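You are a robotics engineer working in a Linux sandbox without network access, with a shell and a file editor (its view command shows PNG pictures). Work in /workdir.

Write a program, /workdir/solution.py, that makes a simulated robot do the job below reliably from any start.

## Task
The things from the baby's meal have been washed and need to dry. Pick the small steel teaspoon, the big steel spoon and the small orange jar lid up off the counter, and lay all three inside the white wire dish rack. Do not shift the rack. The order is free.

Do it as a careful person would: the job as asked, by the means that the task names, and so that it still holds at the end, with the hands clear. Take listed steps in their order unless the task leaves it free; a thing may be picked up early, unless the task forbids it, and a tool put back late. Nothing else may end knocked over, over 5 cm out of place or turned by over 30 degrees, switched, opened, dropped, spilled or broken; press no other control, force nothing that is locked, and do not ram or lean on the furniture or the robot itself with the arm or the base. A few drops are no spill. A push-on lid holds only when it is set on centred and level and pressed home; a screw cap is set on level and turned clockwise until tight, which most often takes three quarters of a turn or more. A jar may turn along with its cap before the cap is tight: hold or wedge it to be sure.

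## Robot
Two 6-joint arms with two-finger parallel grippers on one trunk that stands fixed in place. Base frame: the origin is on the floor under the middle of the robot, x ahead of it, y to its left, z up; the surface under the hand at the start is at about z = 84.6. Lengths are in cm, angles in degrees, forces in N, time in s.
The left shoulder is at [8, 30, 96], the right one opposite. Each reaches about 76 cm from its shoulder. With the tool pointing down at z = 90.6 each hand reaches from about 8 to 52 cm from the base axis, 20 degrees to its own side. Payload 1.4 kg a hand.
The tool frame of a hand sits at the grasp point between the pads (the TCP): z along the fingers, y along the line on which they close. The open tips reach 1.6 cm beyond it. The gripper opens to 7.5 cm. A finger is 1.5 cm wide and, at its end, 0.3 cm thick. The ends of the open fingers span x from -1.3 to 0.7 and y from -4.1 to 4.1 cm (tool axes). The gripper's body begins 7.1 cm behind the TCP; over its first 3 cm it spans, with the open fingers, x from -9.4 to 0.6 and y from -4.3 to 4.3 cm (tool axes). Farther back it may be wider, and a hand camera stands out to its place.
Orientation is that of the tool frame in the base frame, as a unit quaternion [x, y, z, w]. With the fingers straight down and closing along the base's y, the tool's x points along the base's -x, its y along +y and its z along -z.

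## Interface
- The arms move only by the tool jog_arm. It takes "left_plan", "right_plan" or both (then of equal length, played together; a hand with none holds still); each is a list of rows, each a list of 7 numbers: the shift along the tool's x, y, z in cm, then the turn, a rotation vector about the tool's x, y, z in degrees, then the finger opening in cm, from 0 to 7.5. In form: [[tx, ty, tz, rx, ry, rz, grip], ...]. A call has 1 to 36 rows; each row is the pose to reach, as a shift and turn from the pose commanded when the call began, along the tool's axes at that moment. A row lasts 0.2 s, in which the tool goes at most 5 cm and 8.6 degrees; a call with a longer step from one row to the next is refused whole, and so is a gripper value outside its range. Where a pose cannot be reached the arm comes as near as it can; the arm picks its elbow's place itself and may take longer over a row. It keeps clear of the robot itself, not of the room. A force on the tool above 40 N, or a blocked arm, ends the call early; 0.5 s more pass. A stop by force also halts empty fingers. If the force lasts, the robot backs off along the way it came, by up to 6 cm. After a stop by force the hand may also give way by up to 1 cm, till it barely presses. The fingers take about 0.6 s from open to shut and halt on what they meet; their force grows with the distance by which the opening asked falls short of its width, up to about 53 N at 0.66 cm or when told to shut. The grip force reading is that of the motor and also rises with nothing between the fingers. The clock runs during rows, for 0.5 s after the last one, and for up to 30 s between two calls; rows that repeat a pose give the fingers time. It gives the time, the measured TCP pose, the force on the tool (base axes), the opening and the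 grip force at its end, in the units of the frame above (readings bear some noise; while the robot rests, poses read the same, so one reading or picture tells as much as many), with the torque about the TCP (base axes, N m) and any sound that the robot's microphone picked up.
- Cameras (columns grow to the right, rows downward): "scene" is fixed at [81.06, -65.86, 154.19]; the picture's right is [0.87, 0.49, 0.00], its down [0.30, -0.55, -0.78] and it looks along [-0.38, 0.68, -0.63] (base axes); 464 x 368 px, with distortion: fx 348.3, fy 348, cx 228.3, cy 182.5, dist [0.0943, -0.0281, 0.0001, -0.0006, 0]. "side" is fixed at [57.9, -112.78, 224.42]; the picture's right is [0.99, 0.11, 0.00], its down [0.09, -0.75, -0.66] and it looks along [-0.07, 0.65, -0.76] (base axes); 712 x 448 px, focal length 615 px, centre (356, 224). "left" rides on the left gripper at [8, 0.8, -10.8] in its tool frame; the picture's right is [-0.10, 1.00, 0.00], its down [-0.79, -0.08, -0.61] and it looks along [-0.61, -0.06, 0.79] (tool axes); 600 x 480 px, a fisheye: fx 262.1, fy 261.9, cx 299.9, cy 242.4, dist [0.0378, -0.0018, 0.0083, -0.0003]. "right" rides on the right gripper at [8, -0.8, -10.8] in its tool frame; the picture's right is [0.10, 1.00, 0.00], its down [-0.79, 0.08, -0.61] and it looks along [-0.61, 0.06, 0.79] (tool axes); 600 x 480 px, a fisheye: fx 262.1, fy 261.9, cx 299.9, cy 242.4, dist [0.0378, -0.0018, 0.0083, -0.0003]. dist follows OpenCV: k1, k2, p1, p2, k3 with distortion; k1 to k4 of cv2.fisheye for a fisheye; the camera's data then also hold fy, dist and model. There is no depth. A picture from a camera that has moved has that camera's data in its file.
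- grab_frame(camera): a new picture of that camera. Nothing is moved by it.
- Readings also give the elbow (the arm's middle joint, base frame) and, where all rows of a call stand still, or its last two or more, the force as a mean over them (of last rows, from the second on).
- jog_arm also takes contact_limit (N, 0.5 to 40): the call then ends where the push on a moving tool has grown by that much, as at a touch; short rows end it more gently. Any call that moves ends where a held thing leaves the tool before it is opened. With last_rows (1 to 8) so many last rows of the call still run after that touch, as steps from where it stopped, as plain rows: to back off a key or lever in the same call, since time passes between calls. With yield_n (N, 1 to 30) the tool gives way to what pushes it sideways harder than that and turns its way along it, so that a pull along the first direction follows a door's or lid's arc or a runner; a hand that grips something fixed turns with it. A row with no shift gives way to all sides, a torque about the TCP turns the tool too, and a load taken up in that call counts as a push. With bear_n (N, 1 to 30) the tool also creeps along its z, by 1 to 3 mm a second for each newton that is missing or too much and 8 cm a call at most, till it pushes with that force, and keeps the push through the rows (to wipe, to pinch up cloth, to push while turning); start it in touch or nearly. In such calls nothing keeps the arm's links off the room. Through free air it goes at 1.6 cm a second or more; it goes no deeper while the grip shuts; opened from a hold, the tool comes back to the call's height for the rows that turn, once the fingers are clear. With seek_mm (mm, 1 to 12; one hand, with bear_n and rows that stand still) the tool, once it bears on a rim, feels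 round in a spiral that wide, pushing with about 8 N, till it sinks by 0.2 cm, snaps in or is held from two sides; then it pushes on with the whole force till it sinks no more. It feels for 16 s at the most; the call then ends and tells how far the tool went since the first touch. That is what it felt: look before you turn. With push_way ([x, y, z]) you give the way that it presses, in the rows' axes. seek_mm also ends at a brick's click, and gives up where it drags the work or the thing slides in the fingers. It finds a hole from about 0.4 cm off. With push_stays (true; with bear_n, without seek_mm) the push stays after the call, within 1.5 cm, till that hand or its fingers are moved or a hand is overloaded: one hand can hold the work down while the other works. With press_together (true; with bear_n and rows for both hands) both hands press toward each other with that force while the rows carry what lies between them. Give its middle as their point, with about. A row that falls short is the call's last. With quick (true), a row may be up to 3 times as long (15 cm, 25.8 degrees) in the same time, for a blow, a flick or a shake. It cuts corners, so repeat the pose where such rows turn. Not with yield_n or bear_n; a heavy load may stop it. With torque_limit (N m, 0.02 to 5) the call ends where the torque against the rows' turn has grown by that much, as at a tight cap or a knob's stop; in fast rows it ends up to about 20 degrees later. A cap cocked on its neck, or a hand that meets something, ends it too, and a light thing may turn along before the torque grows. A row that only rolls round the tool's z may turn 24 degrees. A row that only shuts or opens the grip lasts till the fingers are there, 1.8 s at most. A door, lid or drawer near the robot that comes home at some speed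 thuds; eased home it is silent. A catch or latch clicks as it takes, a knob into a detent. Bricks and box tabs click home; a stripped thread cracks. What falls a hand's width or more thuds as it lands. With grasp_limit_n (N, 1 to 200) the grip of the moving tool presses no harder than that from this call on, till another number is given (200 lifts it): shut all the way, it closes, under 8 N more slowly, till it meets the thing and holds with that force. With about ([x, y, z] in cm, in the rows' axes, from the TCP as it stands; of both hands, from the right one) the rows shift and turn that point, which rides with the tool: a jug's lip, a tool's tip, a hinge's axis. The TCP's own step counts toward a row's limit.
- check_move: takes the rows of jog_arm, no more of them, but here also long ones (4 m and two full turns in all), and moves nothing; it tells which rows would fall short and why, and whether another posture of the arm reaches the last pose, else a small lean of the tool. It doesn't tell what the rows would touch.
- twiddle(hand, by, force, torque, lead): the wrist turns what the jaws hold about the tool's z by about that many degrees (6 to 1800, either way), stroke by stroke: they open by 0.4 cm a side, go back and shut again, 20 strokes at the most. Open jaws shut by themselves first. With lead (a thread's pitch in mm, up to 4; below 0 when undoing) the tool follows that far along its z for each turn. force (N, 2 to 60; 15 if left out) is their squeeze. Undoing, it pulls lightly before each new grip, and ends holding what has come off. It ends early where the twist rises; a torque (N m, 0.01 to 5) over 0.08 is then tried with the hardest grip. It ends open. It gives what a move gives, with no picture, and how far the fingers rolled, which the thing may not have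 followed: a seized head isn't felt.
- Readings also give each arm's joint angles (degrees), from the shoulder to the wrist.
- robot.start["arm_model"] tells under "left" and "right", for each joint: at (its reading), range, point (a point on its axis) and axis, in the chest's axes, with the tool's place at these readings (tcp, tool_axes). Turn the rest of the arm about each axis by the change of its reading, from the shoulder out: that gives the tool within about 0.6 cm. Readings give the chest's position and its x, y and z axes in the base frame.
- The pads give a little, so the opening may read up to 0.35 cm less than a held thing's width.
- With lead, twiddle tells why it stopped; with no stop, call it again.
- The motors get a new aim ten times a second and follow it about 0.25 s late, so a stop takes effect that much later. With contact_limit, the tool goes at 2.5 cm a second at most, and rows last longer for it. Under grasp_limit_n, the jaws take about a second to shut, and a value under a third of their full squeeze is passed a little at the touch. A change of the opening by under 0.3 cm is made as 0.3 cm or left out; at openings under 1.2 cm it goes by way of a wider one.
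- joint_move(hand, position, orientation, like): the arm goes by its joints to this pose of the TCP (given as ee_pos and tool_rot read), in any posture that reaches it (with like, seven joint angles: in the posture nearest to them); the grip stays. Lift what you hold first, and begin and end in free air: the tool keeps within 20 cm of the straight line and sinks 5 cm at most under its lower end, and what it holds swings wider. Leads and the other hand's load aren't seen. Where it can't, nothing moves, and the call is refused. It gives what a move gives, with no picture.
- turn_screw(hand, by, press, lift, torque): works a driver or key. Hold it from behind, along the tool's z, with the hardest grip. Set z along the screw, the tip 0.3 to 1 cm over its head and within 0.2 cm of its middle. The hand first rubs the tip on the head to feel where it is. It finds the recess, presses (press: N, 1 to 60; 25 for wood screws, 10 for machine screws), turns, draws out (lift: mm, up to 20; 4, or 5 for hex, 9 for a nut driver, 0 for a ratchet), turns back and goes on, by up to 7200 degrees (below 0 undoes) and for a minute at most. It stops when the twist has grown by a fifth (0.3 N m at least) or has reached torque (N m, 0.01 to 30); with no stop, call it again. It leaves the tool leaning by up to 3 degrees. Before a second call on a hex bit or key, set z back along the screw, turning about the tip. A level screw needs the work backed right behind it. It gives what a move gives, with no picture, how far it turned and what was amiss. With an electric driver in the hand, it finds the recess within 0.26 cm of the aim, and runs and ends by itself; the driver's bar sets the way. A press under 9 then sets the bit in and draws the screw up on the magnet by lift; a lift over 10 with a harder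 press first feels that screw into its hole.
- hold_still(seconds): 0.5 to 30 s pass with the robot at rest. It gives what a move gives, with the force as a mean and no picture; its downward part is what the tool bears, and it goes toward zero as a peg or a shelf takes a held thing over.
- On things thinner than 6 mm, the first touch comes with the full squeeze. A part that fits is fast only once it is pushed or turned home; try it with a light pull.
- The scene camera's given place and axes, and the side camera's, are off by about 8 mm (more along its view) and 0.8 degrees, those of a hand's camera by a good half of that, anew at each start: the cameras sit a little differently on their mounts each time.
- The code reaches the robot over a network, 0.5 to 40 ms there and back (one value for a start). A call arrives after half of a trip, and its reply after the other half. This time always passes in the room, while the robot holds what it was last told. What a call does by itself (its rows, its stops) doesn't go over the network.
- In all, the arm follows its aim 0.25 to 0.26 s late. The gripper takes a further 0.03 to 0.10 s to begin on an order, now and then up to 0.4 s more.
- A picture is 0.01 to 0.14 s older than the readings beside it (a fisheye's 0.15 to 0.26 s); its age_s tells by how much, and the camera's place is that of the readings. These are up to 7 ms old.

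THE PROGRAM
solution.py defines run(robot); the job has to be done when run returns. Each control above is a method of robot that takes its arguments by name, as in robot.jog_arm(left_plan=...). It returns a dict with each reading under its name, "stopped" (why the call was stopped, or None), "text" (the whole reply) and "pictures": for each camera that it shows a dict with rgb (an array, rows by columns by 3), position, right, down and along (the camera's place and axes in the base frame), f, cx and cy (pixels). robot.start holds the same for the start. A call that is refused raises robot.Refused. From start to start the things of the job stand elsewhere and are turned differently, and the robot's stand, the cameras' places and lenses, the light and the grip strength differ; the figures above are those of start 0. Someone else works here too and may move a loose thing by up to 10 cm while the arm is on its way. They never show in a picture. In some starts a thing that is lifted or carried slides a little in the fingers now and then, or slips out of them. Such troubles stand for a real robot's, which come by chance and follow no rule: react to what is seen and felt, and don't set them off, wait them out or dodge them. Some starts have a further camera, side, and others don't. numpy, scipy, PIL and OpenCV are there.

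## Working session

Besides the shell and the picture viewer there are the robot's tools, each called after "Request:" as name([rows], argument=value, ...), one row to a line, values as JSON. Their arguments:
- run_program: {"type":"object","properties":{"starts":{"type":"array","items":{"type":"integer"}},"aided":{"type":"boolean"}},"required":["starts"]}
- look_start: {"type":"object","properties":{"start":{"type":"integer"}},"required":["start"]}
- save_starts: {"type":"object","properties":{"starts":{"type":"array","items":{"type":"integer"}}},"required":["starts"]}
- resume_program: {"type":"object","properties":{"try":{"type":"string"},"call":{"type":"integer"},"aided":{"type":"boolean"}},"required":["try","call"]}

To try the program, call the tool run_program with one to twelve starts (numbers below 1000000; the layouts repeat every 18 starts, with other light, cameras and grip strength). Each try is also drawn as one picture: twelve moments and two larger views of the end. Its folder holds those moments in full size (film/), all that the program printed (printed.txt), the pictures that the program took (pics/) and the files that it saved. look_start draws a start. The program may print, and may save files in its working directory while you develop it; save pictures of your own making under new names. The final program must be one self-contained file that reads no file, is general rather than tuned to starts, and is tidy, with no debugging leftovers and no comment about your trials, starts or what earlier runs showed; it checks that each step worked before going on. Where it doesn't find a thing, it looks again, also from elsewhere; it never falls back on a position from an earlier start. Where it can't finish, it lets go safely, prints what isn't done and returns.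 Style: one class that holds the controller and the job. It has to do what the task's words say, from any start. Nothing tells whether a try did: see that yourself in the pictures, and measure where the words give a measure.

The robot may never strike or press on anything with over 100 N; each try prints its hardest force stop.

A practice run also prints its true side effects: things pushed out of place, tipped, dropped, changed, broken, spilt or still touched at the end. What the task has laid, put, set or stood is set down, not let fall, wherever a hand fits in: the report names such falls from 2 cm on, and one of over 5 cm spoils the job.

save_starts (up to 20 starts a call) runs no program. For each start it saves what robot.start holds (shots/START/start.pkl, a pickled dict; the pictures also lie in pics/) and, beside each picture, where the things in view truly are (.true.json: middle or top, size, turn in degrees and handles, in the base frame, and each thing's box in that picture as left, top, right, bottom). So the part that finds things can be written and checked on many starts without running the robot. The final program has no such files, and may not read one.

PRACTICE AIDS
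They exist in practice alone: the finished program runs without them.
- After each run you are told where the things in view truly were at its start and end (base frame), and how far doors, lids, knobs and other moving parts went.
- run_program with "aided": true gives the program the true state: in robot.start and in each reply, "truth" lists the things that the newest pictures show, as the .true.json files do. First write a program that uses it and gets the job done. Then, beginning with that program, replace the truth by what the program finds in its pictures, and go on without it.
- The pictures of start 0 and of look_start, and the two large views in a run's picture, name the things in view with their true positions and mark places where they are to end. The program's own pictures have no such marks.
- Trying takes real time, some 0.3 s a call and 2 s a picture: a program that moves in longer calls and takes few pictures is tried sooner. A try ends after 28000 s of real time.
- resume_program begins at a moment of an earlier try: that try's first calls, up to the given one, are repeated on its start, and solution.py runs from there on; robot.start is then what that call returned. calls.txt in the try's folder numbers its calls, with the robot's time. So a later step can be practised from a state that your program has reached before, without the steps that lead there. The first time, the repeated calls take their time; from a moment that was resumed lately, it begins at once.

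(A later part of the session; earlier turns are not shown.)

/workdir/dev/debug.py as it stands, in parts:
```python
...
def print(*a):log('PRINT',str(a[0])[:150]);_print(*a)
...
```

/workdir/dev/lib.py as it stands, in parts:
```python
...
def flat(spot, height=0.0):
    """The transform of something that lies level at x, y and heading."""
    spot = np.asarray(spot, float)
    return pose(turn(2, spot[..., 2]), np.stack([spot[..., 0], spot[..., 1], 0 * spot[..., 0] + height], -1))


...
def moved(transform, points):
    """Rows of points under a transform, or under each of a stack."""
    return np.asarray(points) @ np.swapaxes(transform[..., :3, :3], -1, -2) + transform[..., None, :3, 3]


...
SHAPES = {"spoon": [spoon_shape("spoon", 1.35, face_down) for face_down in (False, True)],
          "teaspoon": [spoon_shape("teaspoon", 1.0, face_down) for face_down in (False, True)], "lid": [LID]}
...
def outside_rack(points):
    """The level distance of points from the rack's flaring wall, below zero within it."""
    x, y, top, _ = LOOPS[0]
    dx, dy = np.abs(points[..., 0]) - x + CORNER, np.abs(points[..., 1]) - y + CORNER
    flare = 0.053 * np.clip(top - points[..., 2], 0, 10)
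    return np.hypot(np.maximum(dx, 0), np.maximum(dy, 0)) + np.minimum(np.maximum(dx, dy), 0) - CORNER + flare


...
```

Request:
run_program(starts=[500,501,502,503,504,505,506,507,508,509,510,511])

```text
start 500: the program ran to its end; ended at 353 s after 122 calls; force stops 0; side effects: none; picture: runs/026_start500/film.png
truly, at the start (base frame, cm): teaspoon middle [43.5, -3.2, 84.8], turned -90.0 degrees; dish rack middle [49.8, 17.3, 90.4], turned -90.0 degrees; spoon middle [45.3, -22.9, 85.0], turned -62.0 degrees; lid middle [54.5, -4.2, 84.7], turned -90.0 degrees; baby bottle middle [67.4, -19.0, 88.7], turned -115.0 degrees; electric kettle middle [69.2, -42.1, 93.7], turned -131.0 degrees; jar lid middle [65.6, -10.2, 84.8], turned -90.0 degrees; kettle switch middle [64.0, -48.1, 102.9], turned to 0.0 degrees (shut 0.0, open 12.0); baby bottle hood middle [74.5, -23.5, 87.5], turned -70.0 degrees; teal teat ring middle [74.5, -23.5, 86.8], turned -70.0 degrees; kettle lid middle [71.1, -40.1, 102.6], turned to -0.0 degrees (shut 0.0, open 80.0); onion end middle [54.0, 54.8, 85.9], turned -20.0 degrees; milk powder jar middle [69.0, -1.1, 88.8], turned -90.0 degrees; measuring scoop middle [71.1, -1.4, 88.2], turned 179.0 degrees; lemon peel middle [62.3, 54.7, 85.9], turned -65.0 degrees; chopping board middle [59.6, 57.4, 84.7], turned -89.0 degrees
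truly, at the end (base frame, cm): teaspoon middle [47.1, 15.5, 87.2], turned -95.0 degrees; dish rack middle [49.8, 17.3, 90.4], turned -90.0 degrees; spoon middle [41.7, 12.3, 87.4], turned -60.0 degrees; lid middle [42.6, 19.5, 87.1], turned -90.0 degrees; kettle switch middle [64.0, -48.1, 102.9], turned to 0.0 degrees (shut 0.0, open 12.0); onion end middle [54.0, 54.8, 85.9], turned -20.0 degrees; kettle lid middle [71.1, -40.1, 102.6], turned to -0.0 degrees (shut 0.0, open 80.0); electric kettle middle [69.2, -42.1, 93.7], turned -131.0 degrees; chopping board middle [59.6, 57.4, 84.7], turned -89.0 degrees; lemon peel middle [62.3, 54.7, 85.9], turned -65.0 degrees; baby bottle middle [67.4, -19.0, 88.7], turned -115.0 degrees
truly, parts that move: kettle switch turns from 0 (shut) to 12 (open) degrees: 0 at the start, 0 to 0 on the way, 0 at the end; kettle lid turns from 0 (shut) to 80 (open) degrees: -0 at the start, -0 to -0 on the way, -0 at the end; right middle cupboard door turns from 0 (shut) to 92 (open) degrees: 10.5 at the start, 10.5 to 10.5 on the way, 10.5 at the end

start 501: the program ran to its end; ended at 289 s after 91 calls; force stops 0; side effects: none; picture: runs/026_start501/film.png
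truly, at the start (base frame, cm): teaspoon middle [48.0, -5.0, 84.9], turned 10.0 degrees; dish rack middle [54.3, 19.0, 90.5], turned -84.0 degrees; spoon middle [55.1, -20.1, 85.1], turned 126.0 degrees; lid middle [61.1, -2.0, 84.8], turned -84.0 degrees; onion end middle [54.6, 56.7, 86.0], turned -14.0 degrees; baby bottle middle [75.6, -15.3, 88.8], turned -109.0 degrees; jar lid middle [72.8, -6.7, 84.9], turned -84.0 degrees; kettle switch middle [75.1, -44.6, 103.0], turned to 0.0 degrees (shut 0.0, open 12.0); electric kettle middle [79.7, -38.1, 93.9], turned -125.0 degrees; chopping board middle [59.9, 59.9, 84.8], turned -83.0 degrees; kettle lid middle [81.3, -35.9, 102.7], turned to -0.0 degrees (shut 0.0, open 80.0); lemon peel middle [62.9, 57.5, 86.0], turned -59.0 degrees; baby bottle hood middle [83.0, -19.1, 87.6], turned -64.0 degrees; teal teat ring middle [83.0, -19.1, 86.9], turned -64.0 degrees
truly, at the end (base frame, cm): teaspoon middle [52.4, 9.1, 87.3], turned -76.0 degrees; dish rack middle [54.3, 19.0, 90.5], turned -84.0 degrees; spoon middle [45.9, 15.4, 87.5], turned -65.0 degrees; lid middle [48.8, 20.5, 87.2], turned -90.0 degrees; onion end middle [54.6, 56.7, 86.0], turned -14.0 degrees; chopping board middle [59.9, 59.9, 84.8], turned -83.0 degrees; kettle switch middle [75.1, -44.6, 103.0], turned to 0.0 degrees (shut 0.0, open 12.0); lemon peel middle [62.9, 57.5, 86.0], turned -59.0 degrees
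truly, parts that move: kettle switch turns from 0 (shut) to 12 (open) degrees: 0 at the start, 0 to 0 on the way, 0 at the end; kettle lid turns from 0 (shut) to 80 (open) degrees: -0 at the start, -0 to -0 on the way, -0 at the end; right middle cupboard door turns from 0 (shut) to 92 (open) degrees: 15.1 at the start, 15.1 to 15.1 on the way, 15.1 at the end

start 502: the program ran to its end; ended at 306 s after 105 calls; force stops 0; side effects: none; picture: runs/026_start502/film.png
truly, at the start (base frame, cm): teaspoon middle [47.4, -12.1, 84.9], turned 151.0 degrees; dish rack middle [57.7, 13.8, 90.4], turned -95.0 degrees; spoon middle [50.8, -30.4, 85.1], turned -88.0 degrees; lid middle [60.7, -8.0, 84.8], turned -95.0 degrees; baby bottle middle [72.6, -23.7, 88.8], turned -120.0 degrees; jar lid middle [71.4, -14.7, 84.8], turned -95.0 degrees; electric kettle middle [72.6, -46.9, 93.8], turned -136.0 degrees; kettle switch middle [66.9, -52.5, 103.0], turned to 0.0 degrees (shut 0.0, open 12.0); baby bottle hood middle [79.2, -28.7, 87.5], turned -75.0 degrees; teal teat ring middle [79.2, -28.7, 86.9], turned -75.0 degrees; onion end middle [64.7, 50.9, 86.0], turned -25.0 degrees; kettle lid middle [74.6, -45.0, 102.6], turned to -0.0 degrees (shut 0.0, open 80.0); milk powder jar middle [75.4, -5.9, 88.9], turned -95.0 degrees; measuring scoop middle [77.5, -6.4, 88.2], turned 174.0 degrees
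truly, at the end (base frame, cm): teaspoon middle [48.4, 5.7, 87.3], turned 78.0 degrees; dish rack middle [57.7, 13.8, 90.4], turned -95.0 degrees; spoon middle [54.0, 10.6, 87.5], turned -103.0 degrees; lid middle [50.3, 16.8, 87.2], turned -93.0 degrees; kettle switch middle [66.9, -52.5, 103.0], turned to 0.0 degrees (shut 0.0, open 12.0); onion end middle [64.7, 50.9, 86.0], turned -25.0 degrees; kettle lid middle [74.6, -45.0, 102.6], turned to -0.0 degrees (shut 0.0, open 80.0)
truly, parts that move: kettle switch turns from 0 (shut) to 12 (open) degrees: 0 at the start, 0 to 0 on the way, 0 at the end; kettle lid turns from 0 (shut) to 80 (open) degrees: -0 at the start, -0 to -0 on the way, -0 at the end; right middle cupboard door turns from 0 (shut) to 92 (open) degrees: 0 at the start, 0 to 0 on the way, 0 at the end
the spoon slipped out of the hand

start 503: the program ran to its end; ended at 551 s after 177 calls; force stops 0; side effects: none; picture: runs/026_start503/film.png
truly, at the start (base frame, cm): teaspoon middle [49.8, -7.3, 86.4], turned -93.0 degrees; dish rack middle [63.1, 17.1, 91.9], turned 2.0 degrees; spoon middle [55.5, -20.4, 86.6], turned -178.0 degrees; lid middle [60.7, -8.8, 86.3], turned -93.0 degrees; baby bottle middle [73.0, -24.2, 90.3], turned -118.0 degrees; jar lid middle [71.6, -15.3, 86.4], turned -93.0 degrees; onion end middle [63.1, 50.1, 87.5], turned -23.0 degrees; electric kettle middle [73.7, -47.4, 95.3], turned -134.0 degrees; kettle switch middle [68.1, -53.1, 104.5], turned to 0.0 degrees (shut 0.0, open 12.0); baby bottle hood middle [79.8, -29.0, 89.1], turned -73.0 degrees; teal teat ring middle [79.8, -29.0, 88.4], turned -73.0 degrees; kettle lid middle [75.6, -45.5, 104.1], turned to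 -0.0 degrees (shut 0.0, open 80.0); milk powder jar middle [75.4, -6.4, 90.4], turned -93.0 degrees; measuring scoop middle [77.4, -6.8, 89.7], turned 176.0 degrees; chopping board middle [68.8, 52.5, 86.3], turned -91.0 degrees
truly, at the end (base frame, cm): teaspoon middle [70.2, 12.7, 88.8], turned 43.0 degrees; dish rack middle [63.1, 17.1, 91.9], turned 2.0 degrees; spoon middle [62.4, 14.2, 89.0], turned -172.0 degrees; lid middle [61.6, 8.5, 88.7], turned -125.0 degrees; kettle switch middle [68.1, -53.1, 104.5], turned to 0.0 degrees (shut 0.0, open 12.0); onion end middle [63.1, 50.1, 87.5], turned -23.0 degrees; kettle lid middle [75.6, -45.5, 104.1], turned to -0.0 degrees (shut 0.0, open 80.0)
truly, parts that move: kettle switch turns from 0 (shut) to 12 (open) degrees: 0 at the start, 0 to 0 on the way, 0 at the end; kettle lid turns from 0 (shut) to 80 (open) degrees: -0 at the start, -0 to -0 on the way, -0 at the end; right middle cupboard door turns from 0 (shut) to 92 (open) degrees: 0 at the start, 0 to 0 on the way, 0 at the end
the spoon slipped out of the hand
the spoon does not show where it was

start 504: the program ran to its end; ended at 289 s after 100 calls; force stops 0; side effects: none; picture: runs/026_start504/film.png
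truly, at the start (base frame, cm): teaspoon middle [48.1, -6.1, 85.0], turned -92.0 degrees; dish rack middle [55.2, 14.1, 90.5], turned -92.0 degrees; spoon middle [52.7, -27.4, 85.1], turned -103.0 degrees; lid middle [59.1, -7.6, 84.8], turned -92.0 degrees; baby bottle middle [71.5, -22.8, 88.8], turned -117.0 degrees; jar lid middle [70.0, -13.9, 84.9], turned -92.0 degrees; electric kettle middle [72.5, -46.0, 93.9], turned -133.0 degrees; onion end middle [60.7, 51.4, 86.0], turned -22.0 degrees; kettle switch middle [67.1, -51.8, 103.1], turned to 0.0 degrees (shut 0.0, open 12.0); baby bottle hood middle [78.4, -27.5, 87.6], turned -72.0 degrees; teal teat ring middle [78.4, -27.5, 86.9], turned -72.0 degrees; kettle lid middle [74.4, -44.0, 102.7], turned to -0.0 degrees (shut 0.0, open 80.0); plastic cup middle [54.6, -39.9, 51.0], turned -92.0 degrees; milk powder jar middle [73.7, -4.9, 88.9], turned -92.0 degrees; measuring scoop middle [75.8, -5.3, 88.3], turned 177.0 degrees; chopping board middle [66.4, 53.9, 84.8], turned -91.0 degrees
truly, at the end (base frame, cm): teaspoon middle [45.8, 11.4, 87.4], turned -72.0 degrees; dish rack middle [55.2, 14.1, 90.5], turned -92.0 degrees; spoon middle [52.5, 11.9, 87.6], turned -97.0 degrees; lid middle [48.7, 16.5, 87.3], turned -97.0 degrees; kettle switch middle [67.1, -51.8, 103.1], turned to 0.0 degrees (shut 0.0, open 12.0); onion end middle [60.7, 51.4, 86.0], turned -22.0 degrees; kettle lid middle [74.4, -44.0, 102.7], turned to -0.0 degrees (shut 0.0, open 80.0); chopping board middle [66.4, 53.9, 84.8], turned -91.0 degrees; lemon peel middle [69.0, 51.1, 86.0], turned -67.0 degrees
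truly, parts that move: kettle switch turns from 0 (shut) to 12 (open) degrees: 0 at the start, 0 to 0 on the way, 0 at the end; kettle lid turns from 0 (shut) to 80 (open) degrees: -0 at the start, -0 to -0 on the way, -0 at the end; right middle cupboard door turns from 0 (shut) to 92 (open) degrees: 9.3 at the start, 9.3 to 9.3 on the way, 9.3 at the end
the spoon does not show where it was

start 505: the program ran to its end; ended at 306 s after 112 calls; force stops 0; side effects: none; picture: runs/026_start505/film.png
truly, at the start (base frame, cm): teaspoon middle [46.8, -4.3, 85.1], turned -93.0 degrees; dish rack middle [54.2, 15.8, 90.7], turned -93.0 degrees; spoon middle [47.9, -20.6, 85.3], turned -151.0 degrees; lid middle [57.8, -5.9, 85.0], turned -93.0 degrees; baby bottle middle [70.0, -21.3, 89.0], turned -118.0 degrees; jar lid middle [68.6, -12.4, 85.1], turned -93.0 degrees; electric kettle middle [70.6, -44.5, 94.1], turned -134.0 degrees; kettle switch middle [65.0, -50.2, 103.2], turned to 0.0 degrees (shut 0.0, open 12.0); baby bottle hood middle [76.8, -26.1, 87.8], turned -73.0 degrees; teal teat ring middle [76.8, -26.1, 87.1], turned -73.0 degrees; kettle lid middle [72.5, -42.6, 102.9], turned to -0.0 degrees (shut 0.0, open 80.0); onion end middle [60.3, 53.0, 86.2], turned -23.0 degrees; milk powder jar middle [72.4, -3.5, 89.1], turned -93.0 degrees; measuring scoop middle [74.5, -3.9, 88.5], turned 176.0 degrees
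truly, at the end (base frame, cm): teaspoon middle [45.4, 7.3, 87.5], turned 78.0 degrees; dish rack middle [54.2, 15.8, 90.7], turned -93.0 degrees; spoon middle [51.9, 14.8, 87.7], turned -100.0 degrees; lid middle [47.6, 18.3, 87.4], turned -93.0 degrees; kettle switch middle [65.0, -50.2, 103.2], turned to 0.0 degrees (shut 0.0, open 12.0); onion end middle [60.3, 53.0, 86.2], turned -23.0 degrees; kettle lid middle [72.5, -42.6, 102.9], turned to -0.0 degrees (shut 0.0, open 80.0); chopping board middle [66.0, 55.4, 85.0], turned -92.0 degrees; lemon peel middle [68.5, 52.6, 86.2], turned -68.0 degrees; electric kettle middle [70.6, -44.5, 94.1], turned -134.0 degrees
truly, parts that move: kettle switch turns from 0 (shut) to 12 (open) degrees: 0 at the start, 0 to 0 on the way, 0 at the end; kettle lid turns from 0 (shut) to 80 (open) degrees: -0 at the start, -0 to -0 on the way, -0 at the end; right middle cupboard door turns from 0 (shut) to 92 (open) degrees: 0 at the start, 0 to 0 on the way, 0 at the end

start 506: the program ran to its end; ended at 488 s after 157 calls; force stops 0; side effects: none; picture: runs/026_start506/film.png
truly, at the start (base frame, cm): teaspoon middle [50.2, -6.6, 84.8], turned 18.0 degrees; dish rack middle [59.1, 17.1, 90.3], turned -95.0 degrees; spoon middle [53.3, -23.1, 85.0], turned 54.0 degrees; lid middle [61.8, -4.7, 84.7], turned -95.0 degrees; baby bottle middle [73.4, -20.6, 88.7], turned -120.0 degrees; electric kettle middle [73.1, -43.8, 93.7], turned -136.0 degrees; kettle switch middle [67.3, -49.3, 102.9], turned to 0.0 degrees (shut 0.0, open 12.0); jar lid middle [72.4, -11.6, 84.8], turned -95.0 degrees; kettle lid middle [75.1, -42.0, 102.5], turned to -0.0 degrees (shut 0.0, open 80.0);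 baby bottle hood middle [80.0, -25.7, 87.5], turned -75.0 degrees; teal teat ring middle [80.0, -25.7, 86.8], turned -75.0 degrees; onion end middle [66.7, 54.1, 85.9], turned -25.0 degrees
truly, at the end (base frame, cm): teaspoon middle [52.9, 7.1, 87.2], turned -79.0 degrees; dish rack middle [59.1, 17.1, 90.3], turned -95.0 degrees; spoon middle [54.9, 25.3, 87.4], turned 73.0 degrees; lid middle [52.9, 16.8, 87.4], turned -108.0 degrees; kettle switch middle [67.3, -49.3, 102.9], turned to 0.0 degrees (shut 0.0, open 12.0); kettle lid middle [75.1, -42.0, 102.5], turned to -0.0 degrees (shut 0.0, open 80.0); onion end middle [66.7, 54.1, 85.9], turned -25.0 degrees; electric kettle middle [73.1, -43.8, 93.7], turned -136.0 degrees
truly, parts that move: kettle switch turns from 0 (shut) to 12 (open) degrees: 0 at the start, 0 to 0 on the way, 0 at the end; kettle lid turns from 0 (shut) to 80 (open) degrees: -0 at the start, -0 to -0 on the way, -0 at the end; right middle cupboard door turns from 0 (shut) to 92 (open) degrees: 14.8 at the start, 14.8 to 14.8 on the way, 14.8 at the end
the spoon does not show where it was

start 507: the program ran to its end; ended at 274 s after 98 calls; force stops 0; side effects: none; picture: runs/026_start507/film.png
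truly, at the start (base frame, cm): teaspoon middle [44.1, -8.9, 84.8], turned 12.0 degrees; dish rack middle [51.5, 18.2, 90.4], turned -87.0 degrees; spoon middle [50.5, -19.1, 85.1], turned -149.0 degrees; lid middle [57.4, -3.0, 84.8], turned -87.0 degrees; baby bottle middle [71.3, -17.0, 88.8], turned -112.0 degrees; electric kettle middle [74.4, -40.0, 93.8], turned -128.0 degrees; onion end middle [53.4, 55.8, 86.0], turned -17.0 degrees; jar lid middle [68.9, -8.3, 84.9], turned -87.0 degrees; kettle switch middle [69.5, -46.3, 103.0], turned to 0.0 degrees (shut 0.0, open 12.0); milk powder jar middle [71.7, 1.0, 88.9], turned -87.0 degrees; cereal bowl middle [57.0, 20.0, 54.3], turned -98.0 degrees; kettle lid middle [76.2, -37.8, 102.6], turned to -0.0 degrees (shut 0.0, open 80.0); baby bottle hood middle [78.5, -21.1, 87.6], turned -67.0 degrees; measuring scoop middle [73.8, 0.8, 88.2], turned -178.0 degrees; teal teat ring middle [78.5, -21.1, 86.9], turned -67.0 degrees; lemon peel middle [61.7, 56.3, 86.0], turned -62.0 degrees
truly, at the end (base frame, cm): teaspoon middle [42.9, 8.5, 87.3], turned -99.0 degrees; dish rack middle [51.5, 18.2, 90.4], turned -87.0 degrees; spoon middle [48.7, 15.3, 87.5], turned -93.0 degrees; lid middle [43.7, 19.9, 87.2], turned -80.0 degrees; onion end middle [53.4, 55.8, 86.0], turned -17.0 degrees; kettle switch middle [69.5, -46.3, 103.0], turned to 0.0 degrees (shut 0.0, open 12.0); chopping board middle [58.9, 58.8, 84.8], turned -85.0 degrees; lemon peel middle [61.7, 56.3, 86.0], turned -62.0 degrees; kettle lid middle [76.2, -37.8, 102.6], turned to -0.0 degrees (shut 0.0, open 80.0)
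truly, parts that move: kettle switch turns from 0 (shut) to 12 (open) degrees: 0 at the start, 0 to 0 on the way, 0 at the end; kettle lid turns from 0 (shut) to 80 (open) degrees: -0 at the start, -0 to -0 on the way, -0 at the end; right middle cupboard door turns from 0 (shut) to 92 (open) degrees: 15.8 at the start, 15.8 to 15.8 on the way, 15.8 at the end
the spoon does not show where it was

start 508: the program ran to its end; ended at 430 s after 138 calls; force stops 0; side effects: none; picture: runs/026_start508/film.png
truly, at the start (base frame, cm): teaspoon middle [45.0, 1.0, 85.2], turned -88.0 degrees; dish rack middle [50.4, 21.8, 90.7], turned -88.0 degrees; spoon middle [51.7, -19.8, 85.3], turned 109.0 degrees; lid middle [56.0, 0.5, 85.0], turned -88.0 degrees; electric kettle middle [72.5, -36.7, 94.1], turned -129.0 degrees; kettle switch middle [67.6, -42.9, 103.3], turned to 0.0 degrees (shut 0.0, open 12.0); baby bottle middle [69.7, -13.7, 89.0], turned -113.0 degrees; onion end middle [52.9, 59.4, 86.2], turned -18.0 degrees; jar lid middle [67.4, -4.9, 85.1], turned -88.0 degrees; kettle lid middle [74.3, -34.6, 102.9], turned to -0.0 degrees (shut 0.0, open 80.0); baby bottle hood middle [76.9, -17.8, 87.8], turned -68.0 degrees; teal teat ring middle [76.9, -17.8, 87.1], turned -68.0 degrees; plastic cup middle [54.2, -32.1, 51.2], turned -88.0 degrees; chopping board middle [58.3, 62.3, 85.0], turned -86.0 degrees; lemon peel middle [61.1, 59.7, 86.2], turned -63.0 degrees; narrow cupboard door middle [36.5, -40.3, 45.1], turned to 16.6 degrees (shut 0.0, open 92.0)
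truly, at the end (base frame, cm): teaspoon middle [40.0, 21.2, 87.6], turned -71.0 degrees; dish rack middle [50.4, 21.8, 90.7], turned -88.0 degrees; spoon middle [46.8, 15.2, 87.7], turned -70.0 degrees; lid middle [42.8, 32.9, 87.5], turned -14.0 degrees; kettle switch middle [67.6, -42.9, 103.3], turned to 0.0 degrees (shut 0.0, open 12.0); onion end middle [52.9, 59.4, 86.2], turned -18.0 degrees; kettle lid middle [74.3, -34.6, 102.9], turned to -0.0 degrees (shut 0.0, open 80.0); lemon peel middle [61.1, 59.7, 86.2], turned -63.0 degrees; chopping board middle [58.3, 62.3, 85.0], turned -86.0 degrees; electric kettle middle [72.5, -36.7, 94.1], turned -129.0 degrees
truly, parts that move: kettle switch turns from 0 (shut) to 12 (open) degrees: 0 at the start, 0 to 0 on the way, 0 at the end; kettle lid turns from 0 (shut) to 80 (open) degrees: -0 at the start, -0 to -0 on the way, -0 at the end; narrow cupboard door turns from 0 (shut) to 92 (open) degrees: 16.6 at the start, 16.6 to 16.6 on the way, 16.6 at the end; right middle cupboard door turns from 0 (shut) to 92 (open) degrees: 0 at the start, 0 to 0 on the way, 0 at the end; left middle cupboard door turns from 0 (shut) to 92 (open) degrees: 0 at the start, 0 to 0 on the way, 0 at the end

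start 509: the program ran to its end; ended at 275 s after 90 calls; force stops 0; side effects: none; picture: runs/026_start509/film.png
truly, at the start (base frame, cm): teaspoon middle [43.3, -2.9, 85.1], turned 176.0 degrees; dish rack middle [52.8, 18.9, 90.7], turned -94.0 degrees; spoon middle [46.6, -26.6, 85.3], turned 129.0 degrees; lid middle [56.2, -2.9, 85.0], turned -94.0 degrees; baby bottle middle [68.2, -18.4, 89.0], turned -119.0 degrees; electric kettle middle [68.7, -41.6, 94.0], turned -135.0 degrees; kettle switch middle [63.1, -47.3, 103.2], turned to 0.0 degrees (shut 0.0, open 12.0); jar lid middle [66.9, -9.5, 85.1], turned -94.0 degrees; kettle lid middle [70.6, -39.7, 102.9], turned to -0.0 degrees (shut 0.0, open 80.0); onion end middle [59.2, 56.0, 86.2], turned -24.0 degrees; baby bottle hood middle [75.0, -23.3, 87.8], turned -74.0 degrees; teal teat ring middle [75.0, -23.3, 87.1], turned -74.0 degrees; chopping board middle [64.9, 58.3, 85.0], turned -92.0 degrees; lemon peel middle [67.5, 55.5, 86.2], turned -69.0 degrees; milk powder jar middle [70.8, -0.6, 89.1], turned -94.0 degrees; measuring scoop middle [72.9, -1.0, 88.5], turned 175.0 degrees
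truly, at the end (base frame, cm): teaspoon middle [44.5, 10.5, 87.5], turned 79.0 degrees; dish rack middle [52.8, 18.9, 90.7], turned -94.0 degrees; spoon middle [50.4, 17.1, 87.7], turned -94.0 degrees; lid middle [45.7, 21.8, 87.4], turned -98.0 degrees; kettle switch middle [63.1, -47.3, 103.2], turned to 0.0 degrees (shut 0.0, open 12.0); kettle lid middle [70.6, -39.7, 102.9], turned to -0.0 degrees (shut 0.0, open 80.0); onion end middle [59.2, 56.0, 86.2], turned -24.0 degrees; electric kettle middle [68.7, -41.6, 94.0], turned -135.0 degrees; baby bottle middle [68.2, -18.4, 89.0], turned -119.0 degrees; chopping board middle [64.9, 58.3, 85.0], turned -92.0 degrees
truly, parts that move: kettle switch turns from 0 (shut) to 12 (open) degrees: 0 at the start, 0 to 0 on the way, 0 at the end; kettle lid turns from 0 (shut) to 80 (open) degrees: -0 at the start, -0 to -0 on the way, -0 at the end; narrow cupboard door turns from 0 (shut) to 92 (open) degrees: 0 at the start, 0 to 0 on the way, 0 at the end; right middle cupboard door turns from 0 (shut) to 92 (open) degrees: 0 at the start, 0 to 0 on the way, 0 at the end

start 510: the program ran to its end; ended at 273 s after 96 calls; force stops 0; side effects: none; picture: runs/026_start510/film.png
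truly, at the start (base frame, cm): teaspoon middle [47.9, -3.2, 85.8], turned -158.0 degrees; dish rack middle [54.5, 23.3, 91.4], turned -89.0 degrees; spoon middle [49.7, -14.7, 86.0], turned -30.0 degrees; lid middle [59.7, 1.9, 85.7], turned -89.0 degrees; kettle switch middle [70.2, -41.7, 103.9], turned to 0.0 degrees (shut 0.0, open 12.0); electric kettle middle [75.3, -35.6, 94.8], turned -130.0 degrees; baby bottle middle [73.0, -12.6, 89.7], turned -114.0 degrees; kettle lid middle [77.1, -33.6, 103.6], turned to -0.0 degrees (shut 0.0, open 80.0); jar lid middle [70.9, -3.8, 85.8], turned -89.0 degrees; baby bottle hood middle [80.1, -16.9, 88.5], turned -69.0 degrees; teal teat ring middle [80.1, -16.9, 87.8], turned -69.0 degrees; narrow cupboard door middle [44.1, -37.9, 45.8], turned to 0.0 degrees (shut 0.0, open 92.0)
truly, at the end (base frame, cm): teaspoon middle [52.4, 33.9, 88.3], turned -96.0 degrees; dish rack middle [54.5, 23.3, 91.4], turned -89.0 degrees; spoon middle [45.0, 16.8, 88.4], turned -83.0 degrees; lid middle [50.1, 22.5, 88.1], turned -106.0 degrees; kettle switch middle [70.2, -41.7, 103.9], turned to 0.0 degrees (shut 0.0, open 12.0); onion end middle [57.8, 60.9, 86.9], turned -19.0 degrees; kettle lid middle [77.1, -33.6, 103.6], turned to -0.0 degrees (shut 0.0, open 80.0)
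truly, parts that move: kettle switch turns from 0 (shut) to 12 (open) degrees: 0 at the start, 0 to 0 on the way, 0 at the end; kettle lid turns from 0 (shut) to 80 (open) degrees: -0 at the start, -0 to -0 on the way, -0 at the end; narrow cupboard door turns from 0 (shut) to 92 (open) degrees: 0 at the start, 0 to 0 on the way, 0 at the end; right middle cupboard door turns from 0 (shut) to 92 (open) degrees: 0 at the start, 0 to 0 on the way, 0 at the end; left middle cupboard door turns from 0 (shut) to 92 (open) degrees: 0 at the start, 0 to 0 on the way, 0 at the end

start 511: the program ran to its end; ended at 428 s after 146 calls; force stops 0; side effects: none; picture: runs/026_start511/film.png
truly, at the start (base frame, cm): teaspoon middle [56.0, -6.3, 85.0], turned 7.0 degrees; dish rack middle [54.7, 22.1, 90.5], turned -84.0 degrees; spoon middle [53.9, -20.7, 85.1], turned -128.0 degrees; lid middle [61.8, 1.2, 84.9], turned -84.0 degrees; onion end middle [54.7, 59.8, 86.1], turned -14.0 degrees; kettle switch middle [76.2, -41.3, 103.1], turned to 0.0 degrees (shut 0.0, open 12.0); baby bottle middle [76.4, -12.0, 88.9], turned -109.0 degrees; electric kettle middle [80.7, -34.7, 93.9], turned -125.0 degrees; jar lid middle [73.5, -3.4, 84.9], turned -84.0 degrees; plastic cup middle [62.1, -31.4, 51.1], turned -84.0 degrees; chopping board middle [60.0, 63.1, 84.9], turned -82.0 degrees; kettle lid middle [82.3, -32.5, 102.7], turned to -0.0 degrees (shut 0.0, open 80.0)
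truly, at the end (base frame, cm): teaspoon middle [49.0, 32.4, 87.4], turned 85.0 degrees; dish rack middle [54.7, 22.1, 90.5], turned -84.0 degrees; spoon middle [52.2, 12.9, 87.6], turned -63.0 degrees; lid middle [48.7, 7.4, 87.3], turned 109.0 degrees; onion end middle [54.7, 59.8, 86.1], turned -14.0 degrees; kettle switch middle [76.2, -41.3, 103.1], turned to 0.0 degrees (shut 0.0, open 12.0); chopping board middle [60.0, 63.1, 84.9], turned -82.0 degrees; lemon peel middle [62.9, 60.7, 86.1], turned -59.0 degrees
truly, parts that move: kettle switch turns from 0 (shut) to 12 (open) degrees: 0 at the start, 0 to 0 on the way, 0 at the end; kettle lid turns from 0 (shut) to 80 (open) degrees: -0 at the start, -0 to -0 on the way, -0 at the end; right middle cupboard door turns from 0 (shut) to 92 (open) degrees: 0 at the start, 0 to 0 on the way, 0 at the end; left middle cupboard door turns from 0 (shut) to 92 (open) degrees: 0 at the start, 0 to 0 on the way, 0 at the end
```

```bash
cd /workdir; cat > dev/chk.py <<'E'
import sys;sys.path.insert(0,'dev')
from lib import *
for l in sys.stdin:
    n,*v=l.split();v=np.array(v,float).reshape(4,4);W=inv(flat(v[1,[0,1,3]]));o=n
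    for k,name in((0,'teaspoon'),(2,'spoon'),(3,'lid')):
        p=moved(W@flat(v[k,[0,1,3]]),SHAPES[name][0].points*[1,1,0]+[0,0,3])
        o+=f'  {name} {-outside_rack(p).max():.1f} in, z{v[k,2]-v[1,2]:+.1f}'
    print(o)
E
python3 dev/chk.py <<'E'
500 47.1 15.5 87.2 -95 49.8 17.3 90.4 -90 41.7 12.3 87.4 -60 42.6 19.5 87.1 0
501 52.4 9.1 87.3 -76 54.3 19.0 90.5 -84 45.9 15.4 87.5 -65 48.8 20.5 87.2 0
502 48.4 5.7 87.3 78 57.7 13.8 90.4 -95 54.0 10.6 87.5 -103 50.3 16.8 87.2 0
503 70.2 12.7 88.8 43 63.1 17.1 91.9 2 62.4 14.2 89.0 -172 61.6 8.5 88.7 0
504 45.8 11.4 87.4 -72 55.2 14.1 90.5 -92 52.5 11.9 87.6 -97 48.7 16.5 87.3 0
505 45.4 7.3 87.5 78 54.2 15.8 90.7 -93 51.9 14.8 87.7 -100 47.6 18.3 87.4 0
506 52.9 7.1 87.2 -79 59.1 17.1 90.3 -95 54.9 25.3 87.4 73 52.9 16.8 87.4 0
507 42.9 8.5 87.3 -99 51.5 18.2 90.4 -87 48.7 15.3 87.5 -93 43.7 19.9 87.2 0
508 40.0 21.2 87.6 -71 50.4 21.8 90.7 -88 46.8 15.2 87.7 -70 42.8 32.9 87.5 0
509 44.5 10.5 87.5 79 52.8 18.9 90.7 -94 50.4 17.1 87.7 -94 45.7 21.8 87.4 0
510 52.4 33.9 88.3 -96 54.5 23.3 91.4 -89 45.0 16.8 88.4 -83 50.1 22.5 88.1 0
511 49.0 32.4 87.4 85 54.7 22.1 90.5 -84 52.2 12.9 87.6 -63 48.7 7.4 87.3 0
E
cat > dev/ends.py <<'E'
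import sys,glob,cv2,numpy as np
ims=[]
for d in sorted(glob.glob('runs/'+sys.argv[1])):
    f=sorted(g for g in glob.glob(d+'/pics/*.png') if 'left' in g or 'right' in g)[-1]
    im=cv2.resize(cv2.imread(f)[:360],None,fx=.65,fy=.65,interpolation=cv2.INTER_AREA);cv2.putText(im,d.split('start')[1],(4,18),0,.6,(0,255,255),2);ims.append(im)
ims+=[ims[0]*0]*(-len(ims)%3)
cv2.imwrite('dev/a.png',np.vstack([np.hstack(ims[i:i+3]) for i in range(0,len(ims),3)]))
E
ls runs/026_start500/pics | tail -4; python3 dev/ends.py '026*'
```

```text
500  teaspoon 9.1 in, z-3.2  spoon 0.7 in, z-3.0  lid 4.1 in, z-3.3
501  teaspoon 1.8 in, z-3.2  spoon 1.6 in, z-3.0  lid 6.0 in, z-3.3
502  teaspoon 2.5 in, z-3.1  spoon 5.5 in, z-2.9  lid 3.7 in, z-3.2
503  teaspoon 4.4 in, z-3.1  spoon 8.2 in, z-2.9  lid 2.8 in, z-3.2
504  teaspoon 1.8 in, z-3.1  spoon 6.7 in, z-2.9  lid 4.7 in, z-3.2
505  teaspoon 2.5 in, z-3.2  spoon 7.9 in, z-3.0  lid 4.6 in, z-3.3
506  teaspoon 1.1 in, z-3.1  spoon 1.3 in, z-2.9  lid 5.2 in, z-2.9
507  teaspoon 2.2 in, z-3.1  spoon 6.3 in, z-2.9  lid 3.6 in, z-3.2
508  teaspoon 1.0 in, z-3.1  spoon 2.9 in, z-3.0  lid 4.1 in, z-3.2
509  teaspoon 2.4 in, z-3.2  spoon 7.0 in, z-3.0  lid 4.0 in, z-3.3
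510  teaspoon 0.7 in, z-3.1  spoon 2.6 in, z-3.0  lid 6.9 in, z-3.3
511  teaspoon 0.6 in, z-3.1  spoon 0.6 in, z-2.9  lid 1.8 in, z-3.2
143_right.json
143_right.png
146_right.json
146_right.png
```

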